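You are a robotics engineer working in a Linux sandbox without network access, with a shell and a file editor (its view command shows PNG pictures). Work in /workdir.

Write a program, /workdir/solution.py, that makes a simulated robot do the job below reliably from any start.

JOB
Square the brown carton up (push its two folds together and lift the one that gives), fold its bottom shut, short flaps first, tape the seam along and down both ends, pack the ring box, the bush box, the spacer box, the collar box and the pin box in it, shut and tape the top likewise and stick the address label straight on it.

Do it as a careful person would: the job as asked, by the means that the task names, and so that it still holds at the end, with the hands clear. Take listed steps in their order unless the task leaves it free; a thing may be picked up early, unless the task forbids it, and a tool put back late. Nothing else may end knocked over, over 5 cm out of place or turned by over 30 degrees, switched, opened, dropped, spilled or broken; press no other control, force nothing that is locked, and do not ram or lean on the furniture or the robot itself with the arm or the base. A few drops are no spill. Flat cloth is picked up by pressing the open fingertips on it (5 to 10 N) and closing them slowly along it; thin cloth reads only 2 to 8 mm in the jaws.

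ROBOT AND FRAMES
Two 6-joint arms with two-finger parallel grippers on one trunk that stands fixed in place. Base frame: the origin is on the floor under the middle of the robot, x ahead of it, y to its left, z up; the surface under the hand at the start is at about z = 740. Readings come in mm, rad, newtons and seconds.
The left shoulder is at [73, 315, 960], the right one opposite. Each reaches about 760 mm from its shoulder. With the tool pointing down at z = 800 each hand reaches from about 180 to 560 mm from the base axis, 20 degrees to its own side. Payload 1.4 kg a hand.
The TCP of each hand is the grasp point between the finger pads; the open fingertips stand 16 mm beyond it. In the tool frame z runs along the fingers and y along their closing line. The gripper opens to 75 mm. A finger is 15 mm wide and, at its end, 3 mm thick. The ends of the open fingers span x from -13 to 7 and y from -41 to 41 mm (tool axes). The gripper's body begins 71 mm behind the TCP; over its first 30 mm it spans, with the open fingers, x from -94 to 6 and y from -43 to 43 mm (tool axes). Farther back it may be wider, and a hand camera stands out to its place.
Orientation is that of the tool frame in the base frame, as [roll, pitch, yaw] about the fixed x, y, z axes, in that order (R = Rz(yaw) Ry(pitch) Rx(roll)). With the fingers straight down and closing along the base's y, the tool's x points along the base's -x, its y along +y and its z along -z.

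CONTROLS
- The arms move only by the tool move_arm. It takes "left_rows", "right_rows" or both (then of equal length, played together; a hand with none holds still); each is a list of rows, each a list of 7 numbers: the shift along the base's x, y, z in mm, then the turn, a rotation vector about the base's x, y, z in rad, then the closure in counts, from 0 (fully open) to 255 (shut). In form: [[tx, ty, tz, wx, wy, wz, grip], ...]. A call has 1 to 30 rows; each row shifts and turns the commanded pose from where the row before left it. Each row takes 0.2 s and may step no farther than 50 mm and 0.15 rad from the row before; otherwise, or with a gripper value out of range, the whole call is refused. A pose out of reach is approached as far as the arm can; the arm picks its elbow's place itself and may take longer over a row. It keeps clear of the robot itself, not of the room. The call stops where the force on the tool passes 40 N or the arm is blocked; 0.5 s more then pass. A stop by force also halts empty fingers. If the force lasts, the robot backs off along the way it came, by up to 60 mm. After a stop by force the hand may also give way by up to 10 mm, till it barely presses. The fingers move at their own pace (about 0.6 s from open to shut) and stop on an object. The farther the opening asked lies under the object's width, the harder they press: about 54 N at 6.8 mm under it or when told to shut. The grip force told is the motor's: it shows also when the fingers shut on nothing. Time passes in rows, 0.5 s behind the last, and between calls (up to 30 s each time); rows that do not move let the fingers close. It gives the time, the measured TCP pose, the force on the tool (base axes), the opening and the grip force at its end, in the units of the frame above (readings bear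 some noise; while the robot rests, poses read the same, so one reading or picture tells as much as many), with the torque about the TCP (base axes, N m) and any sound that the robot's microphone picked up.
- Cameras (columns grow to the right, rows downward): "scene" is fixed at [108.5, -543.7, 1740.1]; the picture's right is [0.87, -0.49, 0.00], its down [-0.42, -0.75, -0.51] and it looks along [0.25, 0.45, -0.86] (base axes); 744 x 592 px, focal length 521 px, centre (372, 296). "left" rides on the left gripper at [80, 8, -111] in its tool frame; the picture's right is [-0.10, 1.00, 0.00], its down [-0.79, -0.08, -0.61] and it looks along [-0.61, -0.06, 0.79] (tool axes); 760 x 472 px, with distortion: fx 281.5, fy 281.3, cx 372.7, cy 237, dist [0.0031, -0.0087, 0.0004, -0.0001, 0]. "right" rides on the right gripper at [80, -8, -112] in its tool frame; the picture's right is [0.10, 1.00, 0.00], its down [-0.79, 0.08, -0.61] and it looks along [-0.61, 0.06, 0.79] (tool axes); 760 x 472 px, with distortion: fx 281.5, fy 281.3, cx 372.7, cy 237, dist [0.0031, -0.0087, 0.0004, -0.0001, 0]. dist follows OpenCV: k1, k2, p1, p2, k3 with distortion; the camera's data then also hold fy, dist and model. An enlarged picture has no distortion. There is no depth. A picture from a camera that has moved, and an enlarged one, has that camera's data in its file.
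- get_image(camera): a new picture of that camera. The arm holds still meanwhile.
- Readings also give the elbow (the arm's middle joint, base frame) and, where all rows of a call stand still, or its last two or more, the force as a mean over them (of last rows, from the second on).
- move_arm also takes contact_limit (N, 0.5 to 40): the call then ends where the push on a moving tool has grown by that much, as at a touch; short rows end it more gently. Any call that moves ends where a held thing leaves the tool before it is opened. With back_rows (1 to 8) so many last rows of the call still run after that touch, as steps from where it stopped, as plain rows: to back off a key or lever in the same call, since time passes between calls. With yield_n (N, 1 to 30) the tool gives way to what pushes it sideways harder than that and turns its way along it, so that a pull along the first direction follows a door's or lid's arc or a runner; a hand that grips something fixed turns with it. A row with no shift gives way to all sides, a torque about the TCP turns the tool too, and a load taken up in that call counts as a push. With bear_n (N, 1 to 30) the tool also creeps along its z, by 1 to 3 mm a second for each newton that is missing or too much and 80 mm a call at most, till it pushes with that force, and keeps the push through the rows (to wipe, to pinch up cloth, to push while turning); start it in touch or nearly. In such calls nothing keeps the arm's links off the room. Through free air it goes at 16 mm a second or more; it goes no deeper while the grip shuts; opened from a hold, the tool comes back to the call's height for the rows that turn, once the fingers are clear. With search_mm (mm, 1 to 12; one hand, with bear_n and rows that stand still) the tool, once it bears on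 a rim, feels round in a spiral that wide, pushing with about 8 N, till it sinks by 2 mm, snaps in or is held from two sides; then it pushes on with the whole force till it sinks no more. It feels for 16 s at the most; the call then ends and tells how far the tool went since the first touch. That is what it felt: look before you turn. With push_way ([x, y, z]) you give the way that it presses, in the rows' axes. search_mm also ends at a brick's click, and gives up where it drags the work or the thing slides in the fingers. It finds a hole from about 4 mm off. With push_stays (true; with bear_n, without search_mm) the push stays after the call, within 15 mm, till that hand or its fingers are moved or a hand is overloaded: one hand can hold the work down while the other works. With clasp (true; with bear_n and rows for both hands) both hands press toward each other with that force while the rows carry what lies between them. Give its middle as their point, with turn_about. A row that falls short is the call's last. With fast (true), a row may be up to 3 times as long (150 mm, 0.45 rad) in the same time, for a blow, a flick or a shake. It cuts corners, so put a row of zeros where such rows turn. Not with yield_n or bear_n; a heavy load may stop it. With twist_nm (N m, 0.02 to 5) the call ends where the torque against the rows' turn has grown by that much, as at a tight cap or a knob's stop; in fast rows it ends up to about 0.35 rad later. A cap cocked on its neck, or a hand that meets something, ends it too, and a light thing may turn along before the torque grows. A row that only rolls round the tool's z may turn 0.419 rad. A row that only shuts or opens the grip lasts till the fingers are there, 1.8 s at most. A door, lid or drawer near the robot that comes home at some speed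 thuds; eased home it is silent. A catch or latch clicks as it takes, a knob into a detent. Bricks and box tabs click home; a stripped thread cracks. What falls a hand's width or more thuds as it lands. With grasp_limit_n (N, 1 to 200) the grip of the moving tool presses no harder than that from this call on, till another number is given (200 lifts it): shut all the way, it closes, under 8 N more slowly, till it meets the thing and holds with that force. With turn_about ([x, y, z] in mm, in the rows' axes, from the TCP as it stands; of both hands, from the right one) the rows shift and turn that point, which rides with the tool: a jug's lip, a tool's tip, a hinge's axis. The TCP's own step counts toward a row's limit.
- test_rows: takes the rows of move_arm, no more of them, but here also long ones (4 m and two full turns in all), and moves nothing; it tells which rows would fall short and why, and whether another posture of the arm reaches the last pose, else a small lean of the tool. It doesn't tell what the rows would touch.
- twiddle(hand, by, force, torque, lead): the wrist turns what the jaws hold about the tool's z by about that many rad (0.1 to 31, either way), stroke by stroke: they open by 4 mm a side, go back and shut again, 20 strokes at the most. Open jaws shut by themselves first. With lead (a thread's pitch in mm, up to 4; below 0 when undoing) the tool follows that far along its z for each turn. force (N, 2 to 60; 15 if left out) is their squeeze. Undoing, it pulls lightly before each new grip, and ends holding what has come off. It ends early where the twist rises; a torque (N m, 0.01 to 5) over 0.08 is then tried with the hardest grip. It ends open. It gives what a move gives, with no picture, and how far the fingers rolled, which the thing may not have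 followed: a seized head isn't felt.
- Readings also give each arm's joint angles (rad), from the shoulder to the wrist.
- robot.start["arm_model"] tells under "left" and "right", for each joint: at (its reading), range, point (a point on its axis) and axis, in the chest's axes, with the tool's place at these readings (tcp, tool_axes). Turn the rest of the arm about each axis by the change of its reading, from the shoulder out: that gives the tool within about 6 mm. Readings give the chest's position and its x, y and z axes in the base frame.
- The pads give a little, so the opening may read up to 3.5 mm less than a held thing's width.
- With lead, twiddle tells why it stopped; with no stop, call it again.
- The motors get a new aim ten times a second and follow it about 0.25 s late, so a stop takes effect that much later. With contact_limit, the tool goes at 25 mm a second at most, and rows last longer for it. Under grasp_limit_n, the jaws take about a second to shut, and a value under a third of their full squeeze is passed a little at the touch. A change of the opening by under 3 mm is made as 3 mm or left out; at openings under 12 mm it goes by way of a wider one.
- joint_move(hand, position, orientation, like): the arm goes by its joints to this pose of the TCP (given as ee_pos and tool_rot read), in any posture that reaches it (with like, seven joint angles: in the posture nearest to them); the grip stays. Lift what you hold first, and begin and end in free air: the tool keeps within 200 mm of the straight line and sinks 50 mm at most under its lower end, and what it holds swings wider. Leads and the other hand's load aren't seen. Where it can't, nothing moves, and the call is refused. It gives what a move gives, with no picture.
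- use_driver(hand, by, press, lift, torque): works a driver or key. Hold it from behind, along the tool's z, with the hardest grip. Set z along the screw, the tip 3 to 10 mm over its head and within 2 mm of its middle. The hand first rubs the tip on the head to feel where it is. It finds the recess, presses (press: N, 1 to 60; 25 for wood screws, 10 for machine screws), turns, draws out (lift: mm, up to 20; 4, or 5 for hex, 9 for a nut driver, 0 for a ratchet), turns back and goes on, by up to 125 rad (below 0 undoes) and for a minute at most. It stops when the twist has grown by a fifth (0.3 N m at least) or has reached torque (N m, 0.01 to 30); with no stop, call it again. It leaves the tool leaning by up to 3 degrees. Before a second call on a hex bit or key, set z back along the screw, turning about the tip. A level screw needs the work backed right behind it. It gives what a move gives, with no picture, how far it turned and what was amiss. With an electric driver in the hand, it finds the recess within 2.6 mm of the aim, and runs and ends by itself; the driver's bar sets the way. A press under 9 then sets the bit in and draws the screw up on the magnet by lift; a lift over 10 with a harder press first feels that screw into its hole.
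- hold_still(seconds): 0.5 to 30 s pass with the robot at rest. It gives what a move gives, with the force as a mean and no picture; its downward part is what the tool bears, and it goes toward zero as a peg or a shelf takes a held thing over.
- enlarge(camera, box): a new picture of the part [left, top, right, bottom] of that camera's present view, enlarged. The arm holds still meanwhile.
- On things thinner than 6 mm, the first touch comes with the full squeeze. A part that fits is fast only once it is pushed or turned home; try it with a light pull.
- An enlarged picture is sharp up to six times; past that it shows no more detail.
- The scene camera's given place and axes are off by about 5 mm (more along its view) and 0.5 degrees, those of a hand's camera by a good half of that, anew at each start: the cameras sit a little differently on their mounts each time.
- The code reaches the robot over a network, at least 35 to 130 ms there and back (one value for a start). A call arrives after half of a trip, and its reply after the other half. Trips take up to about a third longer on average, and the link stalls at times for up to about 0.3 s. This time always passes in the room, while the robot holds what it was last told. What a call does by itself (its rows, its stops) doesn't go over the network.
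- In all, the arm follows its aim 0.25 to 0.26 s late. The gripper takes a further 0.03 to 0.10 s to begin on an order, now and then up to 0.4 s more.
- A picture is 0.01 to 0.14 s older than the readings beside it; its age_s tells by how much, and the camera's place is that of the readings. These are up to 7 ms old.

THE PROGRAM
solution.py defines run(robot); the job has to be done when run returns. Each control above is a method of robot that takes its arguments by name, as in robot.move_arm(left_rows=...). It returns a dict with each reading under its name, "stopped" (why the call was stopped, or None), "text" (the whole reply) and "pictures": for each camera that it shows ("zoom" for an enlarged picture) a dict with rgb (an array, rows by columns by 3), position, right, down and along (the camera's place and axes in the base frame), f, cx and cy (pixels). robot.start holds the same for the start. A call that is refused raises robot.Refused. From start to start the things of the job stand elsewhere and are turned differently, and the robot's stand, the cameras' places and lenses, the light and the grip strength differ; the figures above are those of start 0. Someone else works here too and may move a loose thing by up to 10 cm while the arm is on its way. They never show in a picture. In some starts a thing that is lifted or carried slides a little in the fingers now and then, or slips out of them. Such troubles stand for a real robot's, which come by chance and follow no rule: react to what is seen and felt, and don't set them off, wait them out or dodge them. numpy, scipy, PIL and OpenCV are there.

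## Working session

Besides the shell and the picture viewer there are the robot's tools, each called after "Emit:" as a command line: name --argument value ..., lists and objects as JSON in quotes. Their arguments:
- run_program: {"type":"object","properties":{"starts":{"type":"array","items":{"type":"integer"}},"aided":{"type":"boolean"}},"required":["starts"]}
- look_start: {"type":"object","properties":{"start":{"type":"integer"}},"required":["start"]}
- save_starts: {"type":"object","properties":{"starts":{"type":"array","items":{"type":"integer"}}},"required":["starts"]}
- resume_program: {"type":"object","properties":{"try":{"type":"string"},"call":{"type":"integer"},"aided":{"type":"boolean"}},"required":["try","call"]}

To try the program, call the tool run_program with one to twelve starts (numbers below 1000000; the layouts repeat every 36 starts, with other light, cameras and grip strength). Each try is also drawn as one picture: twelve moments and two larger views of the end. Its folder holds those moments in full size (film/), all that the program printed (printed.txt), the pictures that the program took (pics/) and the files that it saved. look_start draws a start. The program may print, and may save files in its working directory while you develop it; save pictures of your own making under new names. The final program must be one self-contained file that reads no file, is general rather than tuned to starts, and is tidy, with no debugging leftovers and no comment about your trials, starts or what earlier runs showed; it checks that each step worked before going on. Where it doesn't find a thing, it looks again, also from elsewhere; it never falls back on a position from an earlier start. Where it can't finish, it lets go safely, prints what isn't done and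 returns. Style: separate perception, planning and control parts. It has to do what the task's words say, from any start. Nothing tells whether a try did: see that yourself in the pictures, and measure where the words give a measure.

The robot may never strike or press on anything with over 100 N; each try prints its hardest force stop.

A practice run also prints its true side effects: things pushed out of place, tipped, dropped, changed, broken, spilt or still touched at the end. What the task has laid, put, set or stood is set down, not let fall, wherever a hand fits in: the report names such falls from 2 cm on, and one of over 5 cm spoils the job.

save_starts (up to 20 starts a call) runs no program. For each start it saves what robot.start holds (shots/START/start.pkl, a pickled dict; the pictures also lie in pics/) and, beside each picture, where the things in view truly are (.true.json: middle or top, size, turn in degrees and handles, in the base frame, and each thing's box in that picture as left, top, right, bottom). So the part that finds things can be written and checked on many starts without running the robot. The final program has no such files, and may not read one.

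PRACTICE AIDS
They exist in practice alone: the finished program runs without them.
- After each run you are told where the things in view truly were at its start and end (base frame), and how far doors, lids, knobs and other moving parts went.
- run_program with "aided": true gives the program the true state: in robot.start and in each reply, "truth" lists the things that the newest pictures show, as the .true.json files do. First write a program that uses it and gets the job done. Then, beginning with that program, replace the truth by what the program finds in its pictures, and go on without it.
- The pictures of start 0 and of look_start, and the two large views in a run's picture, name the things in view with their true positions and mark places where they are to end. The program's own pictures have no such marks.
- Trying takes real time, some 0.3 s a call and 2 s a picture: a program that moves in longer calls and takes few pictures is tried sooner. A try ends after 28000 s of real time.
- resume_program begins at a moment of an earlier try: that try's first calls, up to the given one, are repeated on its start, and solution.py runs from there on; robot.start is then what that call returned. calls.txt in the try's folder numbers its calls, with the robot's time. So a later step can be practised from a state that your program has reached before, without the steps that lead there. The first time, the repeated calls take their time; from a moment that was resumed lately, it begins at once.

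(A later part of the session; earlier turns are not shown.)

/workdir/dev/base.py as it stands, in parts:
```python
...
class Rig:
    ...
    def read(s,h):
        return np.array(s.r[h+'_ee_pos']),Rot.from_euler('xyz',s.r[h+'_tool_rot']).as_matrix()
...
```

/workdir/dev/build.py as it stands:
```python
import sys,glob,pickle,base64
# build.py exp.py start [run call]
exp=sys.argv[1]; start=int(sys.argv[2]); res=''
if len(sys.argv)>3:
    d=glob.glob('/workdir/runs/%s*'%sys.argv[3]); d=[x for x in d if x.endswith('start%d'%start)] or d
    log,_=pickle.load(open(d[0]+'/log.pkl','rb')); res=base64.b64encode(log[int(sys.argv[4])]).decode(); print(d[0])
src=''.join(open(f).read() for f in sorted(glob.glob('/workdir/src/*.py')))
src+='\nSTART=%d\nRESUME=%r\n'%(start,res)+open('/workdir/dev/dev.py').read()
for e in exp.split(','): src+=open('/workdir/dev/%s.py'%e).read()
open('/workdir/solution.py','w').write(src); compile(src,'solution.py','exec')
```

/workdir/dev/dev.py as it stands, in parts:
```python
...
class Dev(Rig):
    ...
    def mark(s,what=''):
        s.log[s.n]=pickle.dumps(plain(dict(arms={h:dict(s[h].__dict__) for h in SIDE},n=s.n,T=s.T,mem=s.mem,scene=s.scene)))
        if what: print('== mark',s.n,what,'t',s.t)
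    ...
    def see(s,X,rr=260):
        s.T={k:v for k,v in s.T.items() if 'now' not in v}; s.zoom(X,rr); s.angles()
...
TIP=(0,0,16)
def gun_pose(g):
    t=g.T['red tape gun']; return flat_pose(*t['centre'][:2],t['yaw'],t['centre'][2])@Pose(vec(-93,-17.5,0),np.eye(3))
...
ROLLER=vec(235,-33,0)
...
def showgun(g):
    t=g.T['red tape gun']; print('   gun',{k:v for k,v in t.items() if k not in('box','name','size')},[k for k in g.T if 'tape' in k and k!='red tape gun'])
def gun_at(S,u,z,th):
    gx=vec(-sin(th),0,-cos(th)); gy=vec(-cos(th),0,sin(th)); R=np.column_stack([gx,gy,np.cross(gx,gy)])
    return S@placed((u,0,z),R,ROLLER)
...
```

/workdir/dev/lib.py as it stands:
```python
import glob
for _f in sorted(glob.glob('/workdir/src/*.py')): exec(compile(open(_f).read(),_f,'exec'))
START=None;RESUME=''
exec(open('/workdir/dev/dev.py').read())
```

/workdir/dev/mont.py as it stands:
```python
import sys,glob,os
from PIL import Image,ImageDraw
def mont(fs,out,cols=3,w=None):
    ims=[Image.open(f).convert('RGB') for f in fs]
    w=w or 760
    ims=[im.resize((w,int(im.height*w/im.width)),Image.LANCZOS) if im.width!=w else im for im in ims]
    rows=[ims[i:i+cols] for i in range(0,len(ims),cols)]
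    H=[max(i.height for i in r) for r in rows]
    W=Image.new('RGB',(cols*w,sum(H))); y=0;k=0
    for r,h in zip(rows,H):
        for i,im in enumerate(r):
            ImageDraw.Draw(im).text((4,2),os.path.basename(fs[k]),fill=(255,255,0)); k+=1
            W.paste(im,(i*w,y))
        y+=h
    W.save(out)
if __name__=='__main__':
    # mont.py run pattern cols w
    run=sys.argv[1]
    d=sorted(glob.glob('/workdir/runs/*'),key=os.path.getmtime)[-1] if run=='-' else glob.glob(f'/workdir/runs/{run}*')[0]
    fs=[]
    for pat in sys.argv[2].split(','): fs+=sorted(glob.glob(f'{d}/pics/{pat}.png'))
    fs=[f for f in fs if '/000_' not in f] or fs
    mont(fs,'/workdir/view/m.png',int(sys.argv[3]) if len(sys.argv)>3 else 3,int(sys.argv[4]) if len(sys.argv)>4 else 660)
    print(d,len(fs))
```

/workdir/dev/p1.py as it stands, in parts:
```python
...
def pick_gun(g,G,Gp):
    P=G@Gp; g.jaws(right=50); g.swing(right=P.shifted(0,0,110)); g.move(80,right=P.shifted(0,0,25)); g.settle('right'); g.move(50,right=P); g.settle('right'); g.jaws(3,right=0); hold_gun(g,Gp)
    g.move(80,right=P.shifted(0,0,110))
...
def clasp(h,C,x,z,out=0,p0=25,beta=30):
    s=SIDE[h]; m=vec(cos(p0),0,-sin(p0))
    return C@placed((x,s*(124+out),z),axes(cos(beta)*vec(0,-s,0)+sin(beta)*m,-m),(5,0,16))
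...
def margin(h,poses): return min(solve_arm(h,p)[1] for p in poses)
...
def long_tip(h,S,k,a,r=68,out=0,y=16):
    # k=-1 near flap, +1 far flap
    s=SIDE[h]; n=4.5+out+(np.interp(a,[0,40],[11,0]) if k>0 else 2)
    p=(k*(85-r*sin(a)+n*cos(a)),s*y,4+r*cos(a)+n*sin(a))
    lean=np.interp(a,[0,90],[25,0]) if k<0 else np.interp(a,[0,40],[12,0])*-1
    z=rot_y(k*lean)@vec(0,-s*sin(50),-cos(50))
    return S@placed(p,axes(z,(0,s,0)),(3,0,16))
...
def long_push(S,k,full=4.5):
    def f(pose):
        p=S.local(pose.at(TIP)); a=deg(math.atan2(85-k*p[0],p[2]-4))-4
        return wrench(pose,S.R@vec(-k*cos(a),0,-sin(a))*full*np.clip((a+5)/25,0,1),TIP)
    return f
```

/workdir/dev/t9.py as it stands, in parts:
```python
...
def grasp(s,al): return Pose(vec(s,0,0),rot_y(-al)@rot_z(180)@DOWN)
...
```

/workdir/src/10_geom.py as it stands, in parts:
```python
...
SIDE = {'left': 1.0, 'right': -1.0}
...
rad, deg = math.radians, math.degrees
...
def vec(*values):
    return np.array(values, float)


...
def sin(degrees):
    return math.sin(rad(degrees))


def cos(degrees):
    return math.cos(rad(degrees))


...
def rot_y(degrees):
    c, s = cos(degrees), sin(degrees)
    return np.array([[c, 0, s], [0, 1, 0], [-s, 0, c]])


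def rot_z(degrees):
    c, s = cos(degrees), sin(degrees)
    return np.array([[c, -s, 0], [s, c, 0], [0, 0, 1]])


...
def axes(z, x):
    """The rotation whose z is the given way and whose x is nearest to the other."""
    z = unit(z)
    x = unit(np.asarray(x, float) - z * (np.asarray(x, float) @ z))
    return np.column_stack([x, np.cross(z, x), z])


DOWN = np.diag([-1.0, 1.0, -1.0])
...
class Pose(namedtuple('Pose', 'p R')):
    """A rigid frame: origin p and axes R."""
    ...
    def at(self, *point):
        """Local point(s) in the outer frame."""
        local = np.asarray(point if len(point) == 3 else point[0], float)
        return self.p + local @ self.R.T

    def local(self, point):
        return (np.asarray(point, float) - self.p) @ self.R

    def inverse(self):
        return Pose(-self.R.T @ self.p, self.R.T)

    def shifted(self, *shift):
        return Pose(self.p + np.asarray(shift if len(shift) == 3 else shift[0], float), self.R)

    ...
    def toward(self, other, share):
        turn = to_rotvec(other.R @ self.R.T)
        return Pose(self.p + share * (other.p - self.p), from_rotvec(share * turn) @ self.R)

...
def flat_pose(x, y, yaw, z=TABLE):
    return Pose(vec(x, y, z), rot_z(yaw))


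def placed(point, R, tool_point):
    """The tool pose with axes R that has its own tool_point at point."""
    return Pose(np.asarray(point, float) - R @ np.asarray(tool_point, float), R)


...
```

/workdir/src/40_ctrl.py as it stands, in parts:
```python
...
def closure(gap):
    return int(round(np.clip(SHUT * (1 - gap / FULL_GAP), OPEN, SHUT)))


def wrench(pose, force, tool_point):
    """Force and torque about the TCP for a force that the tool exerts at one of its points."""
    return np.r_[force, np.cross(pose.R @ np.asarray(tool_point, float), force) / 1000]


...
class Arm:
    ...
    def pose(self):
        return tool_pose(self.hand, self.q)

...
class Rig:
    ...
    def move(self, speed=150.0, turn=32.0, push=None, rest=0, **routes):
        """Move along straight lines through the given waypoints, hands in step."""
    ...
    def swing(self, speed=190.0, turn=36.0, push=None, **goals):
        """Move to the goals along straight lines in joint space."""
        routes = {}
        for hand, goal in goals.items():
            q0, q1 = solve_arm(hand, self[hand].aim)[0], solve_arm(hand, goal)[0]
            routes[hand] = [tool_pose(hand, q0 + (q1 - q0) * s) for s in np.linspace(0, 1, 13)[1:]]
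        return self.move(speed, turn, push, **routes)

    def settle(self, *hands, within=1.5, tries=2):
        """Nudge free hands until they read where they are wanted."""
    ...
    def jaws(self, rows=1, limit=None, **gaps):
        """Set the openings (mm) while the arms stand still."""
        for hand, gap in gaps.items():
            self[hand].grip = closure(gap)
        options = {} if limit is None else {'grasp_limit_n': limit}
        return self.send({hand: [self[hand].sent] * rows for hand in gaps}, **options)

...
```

```bash
cd /workdir; cat >> dev/p1.py <<'E'
def shift_carton(g,C,goal,p0=50,gap=70,z=0):
    g.jaws(left=gap,right=gap)
    both=lambda C,out=0:{h:clasp(h,C,0,z,out,p0) for h in SIDE}
    g.swing(**both(C,50)); g.move(60,**both(C,6)); g.settle(*SIDE)
    sq=lambda C:{h:(lambda pose,s=s:wrench(pose,C.R@vec(0,-9*s,0.6),(5,0,16))) for h,s in SIDE.items()}
    g.move(30,push=sq(C),rest=2,**both(C,-1))
    path=[C.shifted(0,0,15)]+[C.toward(goal,t).shifted(0,0,15) for t in (.5,1)]+[goal]
    g.move(80,25,push=sq(C.toward(goal,.5)),**{h:[both(F)[h] for F in path] for h in SIDE})
    g.move(30,rest=1,**both(goal,2)); g.move(80,**both(goal,50)); g.see(goal.p)
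E
cat > dev/t13.py <<'E'
exec(open('/workdir/dev/lib.py').read()); exec(open('/workdir/dev/p1.py').read())
def gr(s,flip,t): return Pose(vec(s,0,0),rot_y(-t)@rot_z(180*flip)@DOWN)
def path(S,Gp,t0=-15,t1=60):
    P=[gun_at(S,-135,-55,t0),gun_at(S,-135,12,t0),gun_at(S,-60,12,0),gun_at(S,60,12,25),gun_at(S,135,12,t1),gun_at(S,135,-55,t1),gun_at(S,135,-55,36)]
    return [p@Gp for p in P]
for t in (-20,0,15,30,45):
  for s in (45,20):
    print('tilt',t,'s',s)
    for x,y in ((410,0),(450,0),(410,-60),(450,-60),(490,-60)):
        print('  ',x,y,[ (yaw,[int(margin('right',path(flat_pose(x,y,yaw,z),gr(s,1,t)))) for z in (931,849)]) for yaw in (90,100,110,120)])
E
python3 dev/t13.py
```

```text
tilt -20 s 45
   410 0 [(90, [-6, -48]), (100, [-2, -37]), (110, [-1, -28]), (120, [0, -21])]
   450 0 [(90, [-5, -37]), (100, [-1, -28]), (110, [0, -21]), (120, [3, -14])]
   410 -60 [(90, [-1, -50]), (100, [-2, -38]), (110, [-2, -30]), (120, [-2, -23])]
   450 -60 [(90, [-3, -38]), (100, [-1, -29]), (110, [0, -22]), (120, [1, -16])]
   490 -60 [(90, [-2, -29]), (100, [0, -22]), (110, [3, -15]), (120, [5, -9])]
tilt -20 s 20
   410 0 [(90, [-12, -36]), (100, [7, -27]), (110, [6, -20]), (120, [6, -15])]
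   450 0 [(90, [-20, -28]), (100, [6, -21]), (110, [7, -15]), (120, [9, -9])]
   410 -60 [(90, [7, -37]), (100, [7, -28]), (110, [5, -22]), (120, [4, -17])]
   450 -60 [(90, [7, -28]), (100, [6, -21]), (110, [6, -16]), (120, [7, -11])]
   490 -60 [(90, [5, -22]), (100, [7, -15]), (110, [9, -10]), (120, [11, -5])]
tilt 0 s 45
   410 0 [(90, [-34, -26]), (100, [-4, 4]), (110, [26, 18]), (120, [33, 21])]
   450 0 [(90, [-42, -34]), (100, [-11, -2]), (110, [22, 20]), (120, [37, 24])]
   410 -60 [(90, [2, 4]), (100, [21, 12]), (110, [27, 18]), (120, [33, 21])]
   450 -60 [(90, [-6, 2]), (100, [25, 17]), (110, [32, 20]), (120, [36, 22])]
   490 -60 [(90, [-16, -7]), (100, [16, 20]), (110, [36, 24]), (120, [37, 23])]
tilt 0 s 20
   410 0 [(90, [-50, -40]), (100, [-20, -9]), (110, [12, 24]), (120, [31, 27])]
   450 0 [(90, [-58, -48]), (100, [-26, -16]), (110, [8, 19]), (120, [36, 30])]
   410 -60 [(90, [-13, -2]), (100, [17, 15]), (110, [26, 26]), (120, [32, 26])]
   450 -60 [(90, [-21, -11]), (100, [10, 22]), (110, [31, 27]), (120, [37, 26])]
   490 -60 [(90, [-31, -21]), (100, [2, 13]), (110, [35, 30]), (120, [41, 28])]
tilt 15 s 45
   410 0 [(90, [-101, -86]), (100, [-53, -38]), (110, [-13, 1]), (120, [20, 20])]
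   450 0 [(90, [-96, -82]), (100, [-53, -40]), (110, [-15, -1]), (120, [23, 24])]
   410 -60 [(90, [-58, -42]), (100, [-14, 1]), (110, [15, 15]), (120, [21, 21])]
   450 -60 [(90, [-56, -41]), (100, [-16, -1]), (110, [19, 19]), (120, [25, 25])]
   490 -60 [(90, [-60, -46]), (100, [-21, -7]), (110, [16, 23]), (120, [30, 30])]
tilt 15 s 20
   410 0 [(90, [-119, -104]), (100, [-70, -54]), (110, [-29, -13]), (120, [9, 19])]
   450 0 [(90, [-114, -99]), (100, [-69, -55]), (110, [-30, -15]), (120, [9, 23])]
   410 -60 [(90, [-76, -60]), (100, [-30, -14]), (110, [8, 14]), (120, [19, 19])]
   450 -60 [(90, [-73, -58]), (100, [-31, -16]), (110, [6, 18]), (120, [24, 24])]
   490 -60 [(90, [-76, -62]), (100, [-36, -22]), (110, [2, 18]), (120, [28, 28])]
tilt 30 s 45
   410 0 [(90, [-173, -159]), (100, [-132, -117]), (110, [-85, -67]), (120, [-35, -17])]
   450 0 [(90, [-175, -161]), (100, [-129, -114]), (110, [-79, -62]), (120, [-30, -11])]
   410 -60 [(90, [-134, -119]), (100, [-92, -75]), (110, [-45, -26]), (120, [1, 15])]
   450 -60 [(90, [-136, -120]), (100, [-89, -72]), (110, [-39, -21]), (120, [7, 17])]
   490 -60 [(90, [-137, -122]), (100, [-87, -70]), (110, [-37, -19]), (120, [8, 20])]
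tilt 30 s 20
   410 0 [(90, [-189, -175]), (100, [-150, -134]), (110, [-102, -85]), (120, [-53, -33])]
   450 0 [(90, [-192, -178]), (100, [-147, -131]), (110, [-96, -79]), (120, [-46, -27])]
   410 -60 [(90, [-151, -135]), (100, [-110, -93]), (110, [-63, -44]), (120, [-16, 5])]
   450 -60 [(90, [-153, -137]), (100, [-107, -89]), (110, [-57, -38]), (120, [-8, 11])]
   490 -60 [(90, [-155, -139]), (100, [-104, -87]), (110, [-54, -35]), (120, [-6, 13])]
tilt 45 s 45
   410 0 [(90, [-204, -191]), (100, [-174, -160]), (110, [-138, -122]), (120, [-97, -79])]
   450 0 [(90, [-212, -199]), (100, [-178, -164]), (110, [-139, -123]), (120, [-93, -75])]
   410 -60 [(90, [-168, -154]), (100, [-136, -121]), (110, [-100, -83]), (120, [-59, -40])]
   450 -60 [(90, [-176, -162]), (100, [-141, -125]), (110, [-100, -83]), (120, [-55, -35])]
   490 -60 [(90, [-184, -170]), (100, [-146, -130]), (110, [-101, -83]), (120, [-53, -33])]
tilt 45 s 20
   410 0 [(90, [-220, -207]), (100, [-190, -175]), (110, [-154, -138]), (120, [-113, -95])]
   450 0 [(90, [-228, -214]), (100, [-194, -179]), (110, [-154, -138]), (120, [-110, -91])]
   410 -60 [(90, [-184, -169]), (100, [-152, -136]), (110, [-116, -98]), (120, [-76, -56])]
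   450 -60 [(90, [-191, -177]), (100, [-156, -140]), (110, [-116, -98]), (120, [-72, -51])]
   490 -60 [(90, [-200, -185]), (100, [-161, -145]), (110, [-117, -99]), (120, [-69, -48])]
```

```bash
cd /workdir; cat >> dev/p1.py <<'E'
def hold_pose(S,u,z,t=48):
    # S: x along the seam toward the left, origin on the shut flaps
    return S@placed((u,0,z),axes((-sin(t),0,-cos(t)),(1,0,0)),(3,0,16))
def hold_flaps(g,S,u=70,F=9):
    g.jaws(left=64); g.swing(left=hold_pose(S,u+30,110)); g.move(80,left=hold_pose(S,u,62)); g.settle('left')
    for a in (65,80,90):
        g['left'].grip=closure(2*(85-70*sin(a))-3)
        g.move(50,push={'left':lambda p:wrench(p,vec(0,0,-F*(a-45)/45),TIP)},rest=1,left=hold_pose(S,u,70*cos(a))); g.see(S.p,200)
    print('hold',g['left'].pose.p-g['left'].aim.p,g['left'].opening)
E
cat > dev/e30.py <<'E'
@guarded
def run(g):
    g.say=False
    S=flat_pose(417,12,2,923); ks={'left':1,'right':-1}
    both=lambda a,**k:{h:long_tip(h,S,ks[h],a,**k) for h in SIDE}
    g.move(50,push={h:long_push(S,ks[h],6.5) for h in SIDE},**both(95)); g.see(S.p,200)
    g.move(70,**{h:[both(a)[h] for a in np.linspace(90,30,6)]+[both(30)[h].shifted(0,SIDE[h]*90,50)] for h in SIDE}); g.see(S.p,200); g.mark('creased')
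    shift_carton(g,flat_pose(417,12,2,877),flat_pose(435,-35,20,877)); g.mark('shifted')
    g.move(left=g['left'].aim.shifted(0,40,90),right=g['right'].aim.shifted(0,-40,90))
    g.see(vec(380,-300,770)); G=gun_pose(g); Gp=grasp(45,1); pick_gun(g,G,Gp); g.see(G.p); showgun(g); g.mark('gun')
    g.see(vec(435,-35,900)); t=g.T['brown carton inside top']; print(t)
    S=flat_pose(t['centre'][0],t['centre'][1],t['yaw']+180,931); g.mem['S']=S
    hold_flaps(g,S); g.mark('held')
E
python3 dev/build.py p1,e30 6 030 126
```

```text
/workdir/runs/030_start6
```

Emit:
resume_program --try "030_start6" --call 126 --aided true

```text
start 6: the program ran to its end; ended at 215 s after 26 calls; force stops 0; side effects: order gun is still touched; picture: runs/031_start6/film.png
truly, at the start (base frame, mm): brown carton middle [502.0, 14.0, 742.0], turned -88.0 degrees; ring box middle [533.0, 234.0, 760.0], turned -174.0 degrees; brown carton inside top [457.0, 13.0, 828.0], turned -88.0 degrees; bush box middle [364.0, 417.0, 757.0], turned -82.0 degrees; spacer box middle [357.0, 302.0, 755.0], turned 174.0 degrees; collar box middle [513.0, 358.0, 756.0], turned 44.0 degrees; pin box middle [321.0, -524.0, 754.0], turned 103.0 degrees; address label middle [632.0, 310.0, 815.0], turned -103.0 degrees; red tape gun middle [484.0, -373.0, 769.0], turned -3.0 degrees; brown carton right bottom flap middle [417.0, -193.0, 745.0], turned to -0.0 degrees (shut 90.0, open 0.0); brown carton back bottom flap middle [412.0, -158.0, 752.0], turned to 0.0 degrees (shut 90.0, open 0.0); delivery note pad middle [530.0, 470.0, 746.0], turned -93.0 degrees; twine spool middle [610.0, -570.0, 785.0], turned -90.0 degrees; brown carton back wall middle [506.0, -156.0, 752.0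], turned to 178.0 degrees (shut 90.0, open 0.0); brown carton right top flap middle [597.0, -188.0, 745.0], turned to -0.0 degrees (shut 90.0, open 0.0)
truly, at the end (base frame, mm): brown carton middle [397.0, -47.0, 876.0], turned -70.0 degrees; ring box middle [533.0, 234.0, 760.0], turned -174.0 degrees; brown carton inside top [479.0, -18.0, 921.0], turned -70.0 degrees; bush box middle [364.0, 417.0, 757.0], turned -82.0 degrees; spacer box middle [357.0, 302.0, 755.0], turned 174.0 degrees; collar box middle [513.0, 358.0, 756.0], turned 44.0 degrees; pin box middle [321.0, -524.0, 754.0], turned 103.0 degrees; address label middle [632.0, 310.0, 815.0], turned -103.0 degrees; red tape gun middle [373.0, -339.0, 876.0], turned -70.0 degrees; brown carton left wall middle [438.0, 95.0, 876.0], turned to 88.2 degrees (shut 90.0, open 0.0); brown carton left bottom flap middle [452.0, 54.0, 921.0], turned to 93.3 degrees (shut 90.0, open 0.0); brown carton left top flap middle [439.0, 94.0, 787.0], turned to 1.2 degrees (shut 90.0, open 0.0); brown carton front bottom flap middle [426.0, -37.0, 957.0], turned to 46.0 degrees (shut 90.0, open 0.0); brown carton right wall middle [521.0, -135.0, 876.0], turned to 88.2 degrees (shut 90.0, open 0.0); brown carton back bottom flap middle [532.0, -4.0, 956.0], turned to 47.7 degrees (shut 90.0, open 0.0); brown carton right top flap middle [521.0, -135.0, 787.0], turned to -0.0 degrees (shut 90.0, open 0.0)
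truly, parts that move: brown carton right bottom flap turns from 90 (shut) to 0 (open) degrees: -0 at the start, -0 to 99.7 on the way, 93 at the end; brown carton back bottom flap turns from 90 (shut) to 0 (open) degrees: 0 at the start, -1.4 to 90.5 on the way, 47.7 at the end; brown carton back wall turns from 90 (shut) to 0 (open) degrees: 178 at the start, 92.3 to 178 on the way, 92.3 at the end; brown carton right top flap turns from 90 (shut) to 0 (open) degrees: -0 at the start, -0 to -0 on the way, -0 at the end; brown carton front bottom flap turns from 90 (shut) to 0 (open) degrees: -1.5 at the start, -1.5 to 90.5 on the way, 46 at the end; brown carton left bottom flap turns from 90 (shut) to 0 (open) degrees: 99.5 at the start, 93.3 to 99.5 on the way, 93.3 at the end; brown carton left wall turns from 90 (shut) to 0 (open) degrees: 87.7 at the start, 87.7 to 92.1 on the way, 88.2 at the end; brown carton right wall turns from 90 (shut) to 0 (open) degrees: 87.7 at the start, 87.7 to 92.1 on the way, 88.2 at the end
   #128 bb=90 fb=90 lb=100 rb=100 ft=0 bw=92 lw=88 rw=88 [331.0, 13.0, 876.0] [240.0, 101.0, 4.0] -88.0 90
   #130 bb=48 fb=46 lb=100 rb=100 rt=-0 bw=92 lw=88 rw=88 [331.0, 13.0, 876.0] [240.0, 101.0, 4.0] -88.0 90
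== mark 130 creased t 179.0
  !! reach left [384.8  96.1 894.8] [ 13.5  21.1 157.3 -61.2  57.  120.3] -2.3
  !! reach left [384.1  98.  879.8] [ 13.1  26.3 157.5 -66.5  56.6 120.1] -2.1
   #140 fb=46 lb=93 rb=93 ft=0 lt=1 rt=-0 lw=88 rw=88 [397.0, -47.0, 876.0] [240.0, 101.0, 4.0] -70.0 90
== mark 140 shifted t 196.7
  !! reach right [ 497.9 -254.7  969.8] [-14.5  70.5  28.8 111.2  26.4  12.6] -23.2
   #142 bb=48 fb=46 lb=93 rb=93 lt=1 rt=-0 lw=88 rw=88 [397.0, -47.0, 876.0] [240.0, 101.0, 4.0] -70.0 90
  !! reach right [ 479.5 -247.1  960.7] [-12.5  65.   36.7 106.3  31.7   3.1] -18.3
   #151 bb=48 fb=46 lb=93 lt=1 rt=-0 lw=88 rw=88 [397.0, -47.0, 876.0] [240.0, 101.0, 4.0] -70.0 90
   gun {'centre': [374.0, -339.0, 876.0], 'yaw': -70.0, 'tilt': 1, 'foot_top_z': [844.0, 908.0], 'handles': [[326.0, -257.0, 878.0]]} []
== mark 151 gun t 214.7
   #152 bb=48 fb=46 lb=93 lt=1 rt=-0 lw=88 rw=88 [397.0, -47.0, 876.0] [240.0, 101.0, 4.0] -70.0 90
Traceback (most recent call last):
  File "solution.py", line 530, in run
    try: f(g)
         ~^^^
  File "solution.py", line 669, in run
    g.see(vec(435,-35,900)); t=g.T['brown carton inside top']; print(t)
                               ~~~^^^^^^^^^^^^^^^^^^^^^^^^^^^
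KeyError: 'brown carton inside top'
```

View /workdir/runs/031_start6/film.png

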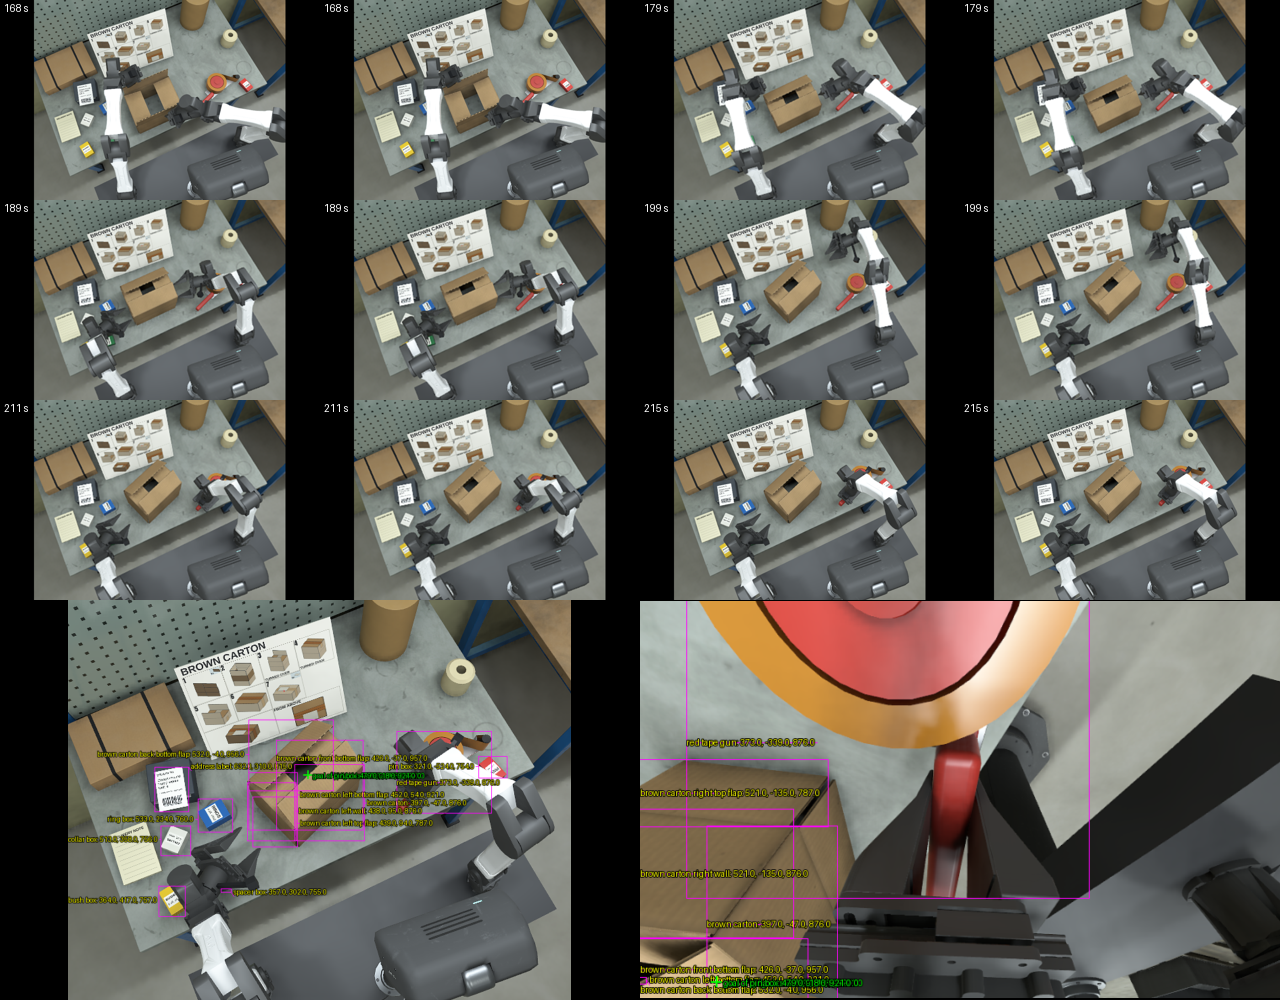

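```bash
cd /workdir; cat >> dev/p1.py <<'E'
def gpush(Gp,S,Fu,Fz):
    r=Gp.inverse().at(ROLLER)
    return {'right':lambda p:wrench(p,S.R@vec(Fu,0,Fz),r)}
def roller(g,S,Gp):
    G=g['right'].pose@Gp.inverse(); L=S.inverse()@G
    return np.r_[L.at(ROLLER),deg(math.atan2(-L.R[0,0],-L.R[2,0]))]
def tapes(g): print('   tape',{k:{a:b for a,b in v.items() if a not in('box','name')} for k,v in g.T.items() if 'tape' in k})
E
cat > dev/e31.py <<'E'
@guarded
def run(g):
    g.say=False
    S=flat_pose(479,-19,110,931); Gp=grasp(45,1); g.mem['S']=S
    g.swing(right=gun_at(S,-215,10,-15)@Gp); g.settle('right'); print(roller(g,S,Gp))
    hold_flaps(g,S); g.mark('held')
    g.move(80,right=gun_at(S,-160,-50,-15)@Gp); g.settle('right'); print(roller(g,S,Gp)); g.see(S.at(-120,0,0),150); tapes(g); g.mark('ready')
    g.move(30,push=gpush(Gp,S,4,0),rest=2,right=gun_at(S,-135,-50,-15)@Gp); print(roller(g,S,Gp)); g.see(S.at(-120,0,0),150); tapes(g)
    g.move(30,push=gpush(Gp,S,4,1),right=gun_at(S,-135,-5,-15)@Gp); print(roller(g,S,Gp)); g.see(S.at(-120,0,0),150); tapes(g)
    g.move(30,push=gpush(Gp,S,2,-4),right=[gun_at(S,-131,8,-15)@Gp,gun_at(S,-120,12,-15)@Gp,gun_at(S,-60,12,-5)@Gp]); print(roller(g,S,Gp)); g.see(S.at(-120,0,0),150); tapes(g)
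E
python3 dev/build.py p1,e31 6 031 152
```

```text
/workdir/runs/031_start6
```

Emit:
resume_program --try "031_start6" --call 152 --aided true

```text
start 6: the program ran to its end; ended at 250 s after 23 calls; force stops 0; side effects: order gun is still touched; order carton back bottom is still touched; order carton front bottom is still touched; picture: runs/032_start6/film.png
truly, at the start (base frame, mm): brown carton middle [502.0, 14.0, 742.0], turned -88.0 degrees; ring box middle [533.0, 234.0, 760.0], turned -174.0 degrees; brown carton inside top [457.0, 13.0, 828.0], turned -88.0 degrees; bush box middle [364.0, 417.0, 757.0], turned -82.0 degrees; spacer box middle [357.0, 302.0, 755.0], turned 174.0 degrees; collar box middle [513.0, 358.0, 756.0], turned 44.0 degrees; pin box middle [321.0, -524.0, 754.0], turned 103.0 degrees; address label middle [632.0, 310.0, 815.0], turned -103.0 degrees; red tape gun middle [484.0, -373.0, 769.0], turned -3.0 degrees; brown carton right bottom flap middle [417.0, -193.0, 745.0], turned to -0.0 degrees (shut 90.0, open 0.0); brown carton back bottom flap middle [412.0, -158.0, 752.0], turned to 0.0 degrees (shut 90.0, open 0.0); delivery note pad middle [530.0, 470.0, 746.0], turned -93.0 degrees; twine spool middle [610.0, -570.0, 785.0], turned -90.0 degrees; brown carton back wall middle [506.0, -156.0, 752.0], turned to 178.0 degrees (shut 90.0, open 0.0); brown carton right top flap middle [597.0, -188.0, 745.0], turned to -0.0 degrees (shut 90.0, open 0.0)
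truly, at the end (base frame, mm): brown carton middle [412.0, -56.0, 876.0], turned -69.0 degrees; ring box middle [533.0, 234.0, 760.0], turned -174.0 degrees; brown carton inside top [493.0, -25.0, 921.0], turned -69.0 degrees; bush box middle [364.0, 417.0, 757.0], turned -82.0 degrees; spacer box middle [357.0, 302.0, 755.0], turned 174.0 degrees; collar box middle [513.0, 358.0, 756.0], turned 44.0 degrees; pin box middle [321.0, -524.0, 754.0], turned 103.0 degrees; address label middle [632.0, 310.0, 815.0], turned -103.0 degrees; brown carton left bottom flap middle [465.0, 45.0, 920.0], turned to 93.2 degrees (shut 90.0, open 0.0); red tape gun middle [524.0, -161.0, 1063.0], turned -167.0 degrees; brown carton left wall middle [451.0, 86.0, 876.0], turned to 87.8 degrees (shut 90.0, open 0.0); brown carton front bottom flap middle [443.0, -44.0, 955.0], turned to 50.0 degrees (shut 90.0, open 0.0); brown carton back bottom flap middle [548.0, -11.0, 957.0], turned to 46.2 degrees (shut 90.0, open 0.0); brown carton back wall middle [577.0, 0.0, 876.0], turned to 92.2 degrees (shut 90.0, open 0.0); brown carton right bottom flap middle [525.0, -105.0, 904.0], turned to 115.6 degrees (shut 90.0, open 0.0); brown carton left top flap middle [451.0, 85.0, 786.0], turned to 1.2 degrees (shut 90.0, open 0.0)
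truly, parts that move: brown carton right bottom flap turns from 90 (shut) to 0 (open) degrees: -0 at the start, -0 to 115.6 on the way, 115.6 at the end; brown carton back bottom flap turns from 90 (shut) to 0 (open) degrees: 0 at the start, 0 to 90.5 on the way, 46.2 at the end; brown carton back wall turns from 90 (shut) to 0 (open) degrees: 178 at the start, 87.9 to 178 on the way, 92.2 at the end; brown carton right top flap turns from 90 (shut) to 0 (open) degrees: -0 at the start, -0 to -0 on the way, -0 at the end; brown carton front bottom flap turns from 90 (shut) to 0 (open) degrees: 84.2 at the start, 45.9 to 90.5 on the way, 50 at the end; brown carton left bottom flap turns from 90 (shut) to 0 (open) degrees: 99.5 at the start, 93.2 to 99.5 on the way, 93.2 at the end; brown carton left wall turns from 90 (shut) to 0 (open) degrees: 87.7 at the start, 87.7 to 92.1 on the way, 87.8 at the end; brown carton right wall turns from 90 (shut) to 0 (open) degrees: 87.7 at the start, 87.7 to 92.1 on the way, 88 at the end
[-215.4    1.6    9.4  -15.1]
   #162 bb=48 fb=50 lb=93 rb=93 lt=1 bw=92 lw=88 [405.0, -56.0, 876.0] [240.0, 101.0, 4.0] -71.0 90
   #164 bb=48 fb=50 lb=93 rb=93 lt=1 bw=92 lw=88 [403.0, -56.0, 876.0] [240.0, 101.0, 4.0] -70.0 90
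   #166 bb=47 fb=49 lb=93 rb=93 lt=1 bw=92 lw=88 [408.0, -55.0, 876.0] [240.0, 101.0, 4.0] -70.0 90
hold [10.1 -0.2 26.1] 25.4
== mark 166 held t 237.2
[-158.8    0.6  -50.8  -15.2]
   #169 bb=47 fb=49 lb=93 rb=93 bw=92 lw=88 rw=88 [408.0, -55.0, 876.0] [240.0, 101.0, 4.0] -70.0 90
   tape {'red tape gun': {'centre': [561.0, -242.0, 1004.0], 'size': [307.0, 125.0, 58.0], 'yaw': 110.0, 'tilt': 90, 'foot_top_z': [839.0, 1169.0], 'handles': [[564.0, -250.0, 1099.0]]}}
== mark 169 ready t 240.7
  !! 170 heard: rip
[-149.2   -2.8  -50.4  -13.5]
   #171 bb=47 fb=49 lb=93 rb=93 bw=92 lw=88 rw=88 [409.0, -55.0, 876.0] [240.0, 101.0, 4.0] -70.0 90
   tape {'red tape gun': {'centre': [559.0, -233.0, 1007.0], 'size': [307.0, 125.0, 58.0], 'yaw': 106.0, 'tilt': 90, 'foot_top_z': [843.0, 1170.0], 'handles': [[559.0, -237.0, 1102.0]]}}
  !! 172 heard: rip
[-105.2    1.1   11.   -18. ]
   #173 bb=46 fb=50 lb=93 rb=93 bt=6 bw=92 lw=88 [411.0, -56.0, 876.0] [240.0, 101.0, 4.0] -70.0 90
   tape {'red tape gun': {'centre': [544.0, -191.0, 1059.0], 'size': [307.0, 125.0, 58.0], 'yaw': 112.0, 'tilt': 91, 'foot_top_z': [893.0, 1225.0], 'handles': [[548.0, -204.0, 1153.0]]}}
  !! 174 heard: snap
[-95.8  10.7  -7.9  -1.4]
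   #175 bb=46 fb=50 lb=93 rb=116 bt=6 bw=92 lw=88 [412.0, -56.0, 876.0] [240.0, 101.0, 4.0] -69.0 90
   tape {'red tape gun': {'centre': [524.0, -161.0, 1063.0], 'size': [307.0, 125.0, 58.0], 'yaw': -167.0, 'tilt': 87, 'foot_top_z': [908.0, 1218.0], 'handles': [[524.0, -143.0, 1156.0]]}}
```

```bash
cd /workdir; python3 dev/mont.py - '*zoom' 3 600
```

```text
/workdir/runs/032_start6 8
```

View /workdir/view/m.png

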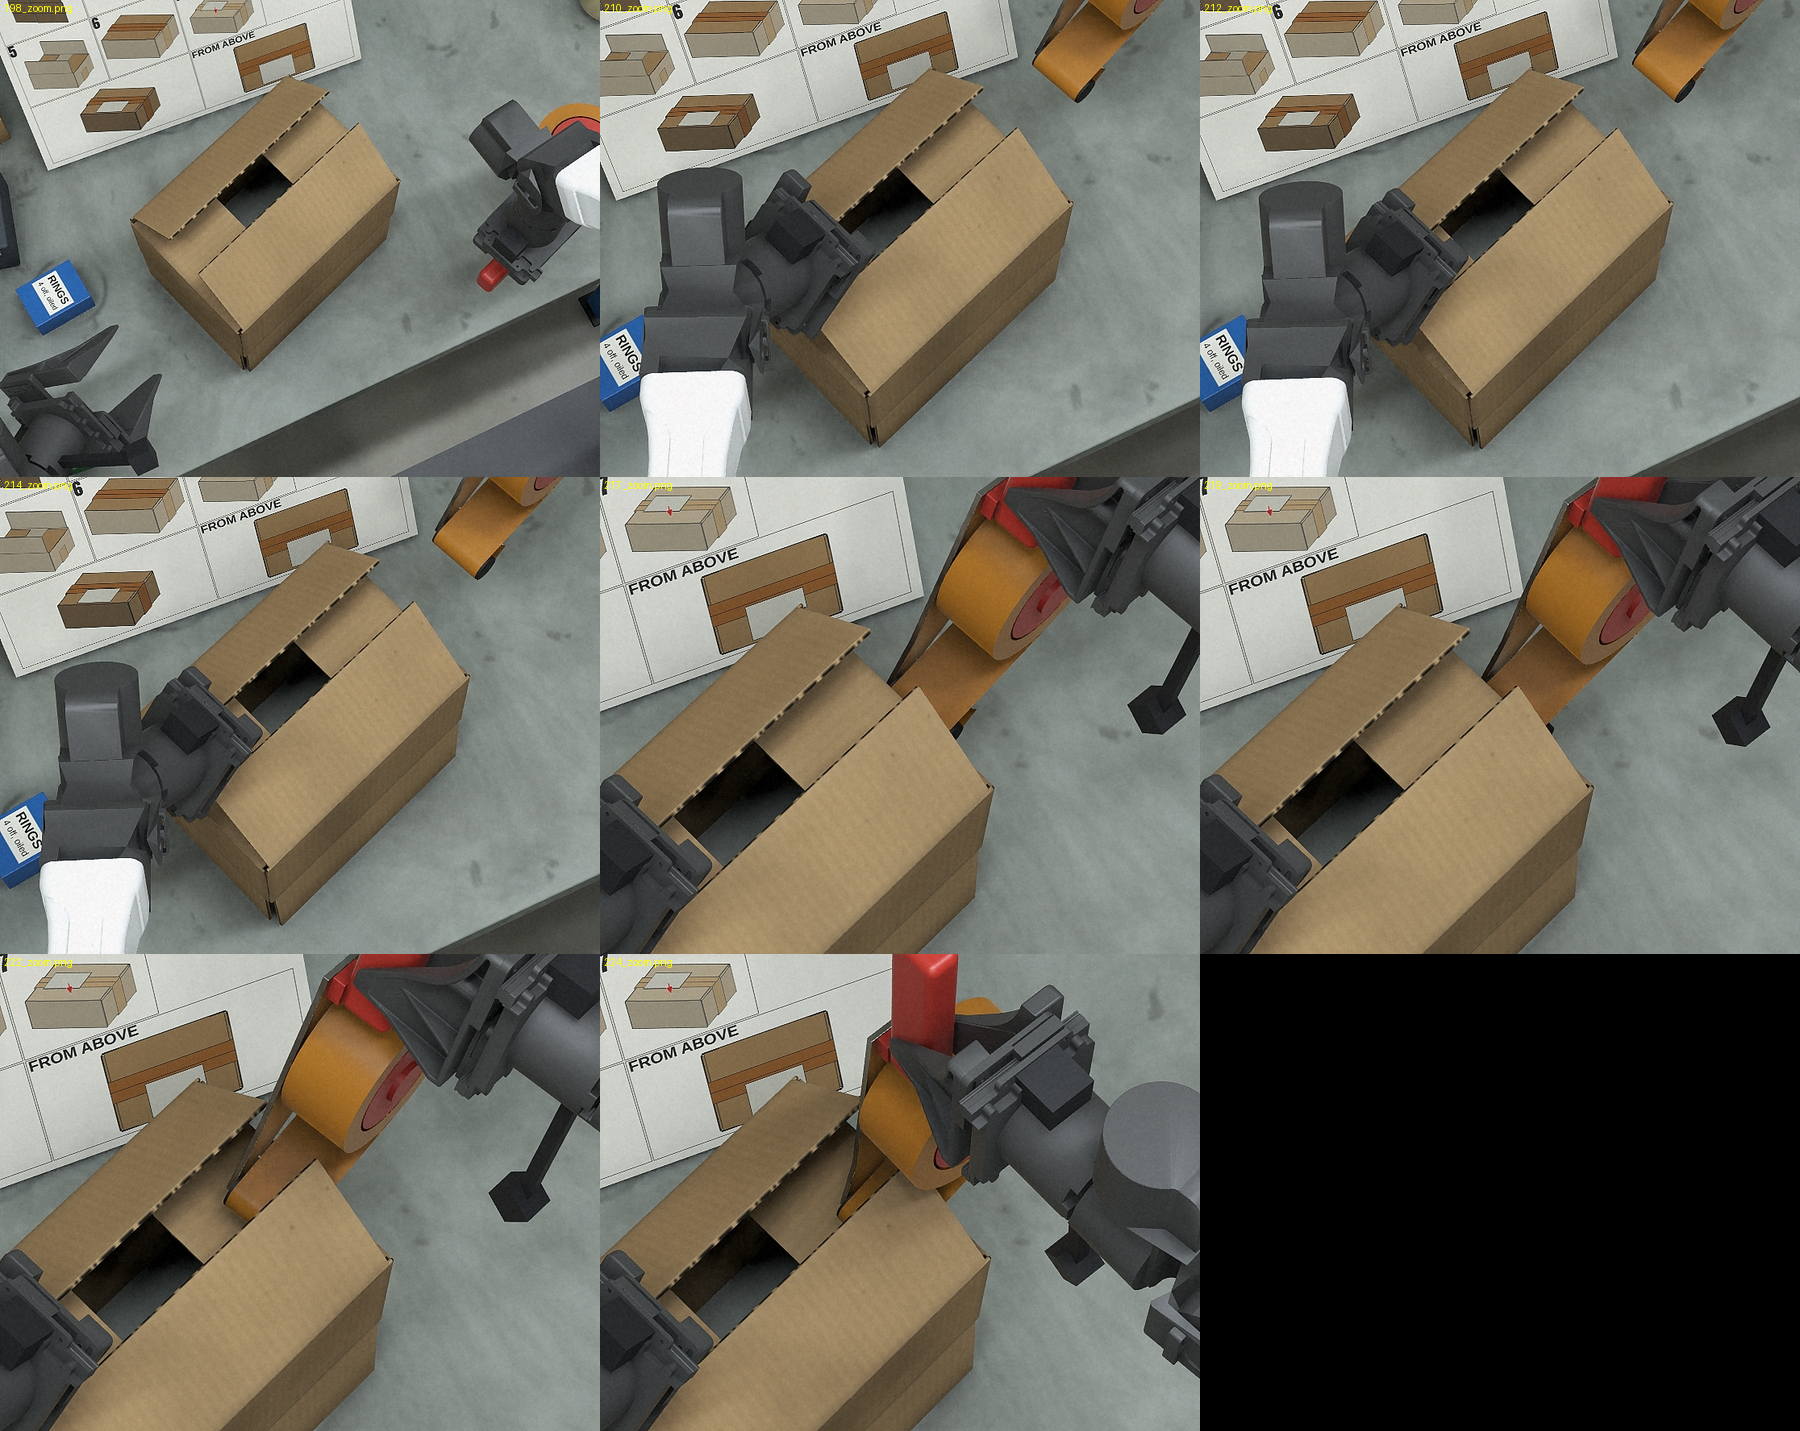

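```bash
cd /workdir; python3 - <<'E'
s=open('dev/p1.py').read()
a=s.index('def hold_flaps'); b=s.index('def gpush')
s=s[:a]+'''def hold_flaps(g,S,u=70,F=10):
    g.jaws(left=72); g.swing(left=hold_pose(S,u+30,120)); g.move(80,left=hold_pose(S,u,66)); g.settle('left'); g.see(S.p,200)
    for z,f,gap in ((25,5,72),(5,9,60),(0,F,36)):
        g['left'].grip=closure(gap)
        g.move(50,push={'left':lambda p:wrench(p,vec(0,0,-f),TIP)},rest=1,left=hold_pose(S,u,z)); g.see(S.p,200)
        print('hold',S.local(g['left'].pose.at(3,0,16)),g['left'].opening)
'''+s[b:]
open('dev/p1.py','w').write(s)
E
cat > dev/e31.py <<'E'
@guarded
def run(g):
    g.say=False
    S=flat_pose(479,-19,110,931); Gp=grasp(45,1); g.mem['S']=S
    g.swing(right=gun_at(S,-215,10,-15)@Gp); g.settle('right'); print(roller(g,S,Gp))
    hold_flaps(g,S); g.mark('held')
E
python3 dev/build.py p1,e31 6 031 152
```

```text
/workdir/runs/031_start6
```

Emit:
resume_program --try "031_start6" --call 152 --aided true

```text
start 6: the program ran to its end; ended at 238 s after 15 calls; force stops 0; side effects: order carton back bottom is still touched; order carton front bottom is still touched; order gun is still touched; picture: runs/033_start6/film.png
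truly, at the start (base frame, mm): brown carton middle [502.0, 14.0, 742.0], turned -88.0 degrees; ring box middle [533.0, 234.0, 760.0], turned -174.0 degrees; brown carton inside top [457.0, 13.0, 828.0], turned -88.0 degrees; bush box middle [364.0, 417.0, 757.0], turned -82.0 degrees; spacer box middle [357.0, 302.0, 755.0], turned 174.0 degrees; collar box middle [513.0, 358.0, 756.0], turned 44.0 degrees; pin box middle [321.0, -524.0, 754.0], turned 103.0 degrees; address label middle [632.0, 310.0, 815.0], turned -103.0 degrees; red tape gun middle [484.0, -373.0, 769.0], turned -3.0 degrees; brown carton right bottom flap middle [417.0, -193.0, 745.0], turned to -0.0 degrees (shut 90.0, open 0.0); brown carton back bottom flap middle [412.0, -158.0, 752.0], turned to 0.0 degrees (shut 90.0, open 0.0); delivery note pad middle [530.0, 470.0, 746.0], turned -93.0 degrees; twine spool middle [610.0, -570.0, 785.0], turned -90.0 degrees; brown carton back wall middle [506.0, -156.0, 752.0], turned to 178.0 degrees (shut 90.0, open 0.0); brown carton right top flap middle [597.0, -188.0, 745.0], turned to -0.0 degrees (shut 90.0, open 0.0)
truly, at the end (base frame, mm): brown carton middle [397.0, -47.0, 876.0], turned -70.0 degrees; ring box middle [533.0, 234.0, 760.0], turned -174.0 degrees; brown carton inside top [478.0, -18.0, 921.0], turned -70.0 degrees; bush box middle [364.0, 417.0, 757.0], turned -82.0 degrees; spacer box middle [357.0, 302.0, 755.0], turned 174.0 degrees; collar box middle [513.0, 358.0, 756.0], turned 44.0 degrees; pin box middle [321.0, -524.0, 754.0], turned 103.0 degrees; address label middle [632.0, 310.0, 815.0], turned -103.0 degrees; brown carton left bottom flap middle [451.0, 54.0, 921.0], turned to 93.3 degrees (shut 90.0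, open 0.0); brown carton left wall middle [438.0, 94.0, 876.0], turned to 88.2 degrees (shut 90.0, open 0.0); red tape gun middle [581.0, -294.0, 1066.0], turned 109.0 degrees; brown carton front bottom flap middle [438.0, -33.0, 927.0], turned to 90.3 degrees (shut 90.0, open 0.0); brown carton back bottom flap middle [521.0, -8.0, 927.0], turned to 90.4 degrees (shut 90.0, open 0.0); brown carton back wall middle [562.0, 7.0, 876.0], turned to 91.8 degrees (shut 90.0, open 0.0); brown carton left top flap middle [438.0, 94.0, 787.0], turned to 1.2 degrees (shut 90.0, open 0.0); brown carton right bottom flap middle [507.0, -94.0, 921.0], turned to 93.0 degrees (shut 90.0, open 0.0)
truly, parts that move: brown carton right bottom flap turns from 90 (shut) to 0 (open) degrees: -0 at the start, -0 to 93 on the way, 93 at the end; brown carton back bottom flap turns from 90 (shut) to 0 (open) degrees: 0 at the start, 0 to 90.4 on the way, 90.4 at the end; brown carton back wall turns from 90 (shut) to 0 (open) degrees: 178 at the start, 91.8 to 178 on the way, 91.8 at the end; brown carton right top flap turns from 90 (shut) to 0 (open) degrees: -0 at the start, -0 to -0 on the way, -0 at the end; brown carton left wall turns from 90 (shut) to 0 (open) degrees: 88.2 at the start, 88.2 to 88.2 on the way, 88.2 at the end; brown carton left bottom flap turns from 90 (shut) to 0 (open) degrees: 93.3 at the start, 93.3 to 93.3 on the way, 93.3 at the end; brown carton left top flap turns from 90 (shut) to 0 (open) degrees: 1.2 at the start, 1.2 to 1.2 on the way, 1.2 at the end; brown carton front bottom flap turns from 90 (shut) to 0 (open) degrees: 46 at the start, 46 to 90.3 on the way, 90.3 at the end
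[-215.4    1.6    9.4  -15.1]
   #161 bb=48 fb=46 lb=93 rb=93 lt=1 bw=92 lw=88 [397.0, -47.0, 876.0] [240.0, 101.0, 4.0] -70.0 90
   #163 bb=64 fb=63 lb=93 rb=93 lt=1 bw=92 lw=88 [397.0, -47.0, 876.0] [240.0, 101.0, 4.0] -70.0 90
hold [73.4  1.8 20.2] 70.3
   #165 bb=84 fb=81 lb=93 rb=93 lt=1 bw=92 lw=88 [397.0, -47.0, 876.0] [240.0, 101.0, 4.0] -70.0 90
hold [71.9  7.2  1.1] 60.4
   #167 bb=90 fb=90 lb=93 rb=93 lt=1 bw=92 lw=88 [397.0, -47.0, 876.0] [240.0, 101.0, 4.0] -70.0 90
hold [73.8  4.6 -7.6] 35.4
== mark 167 held t 237.8
```

```bash
cd /workdir; python3 dev/mont.py - '*zoom' 3 500
```

```text
/workdir/runs/033_start6 5
```

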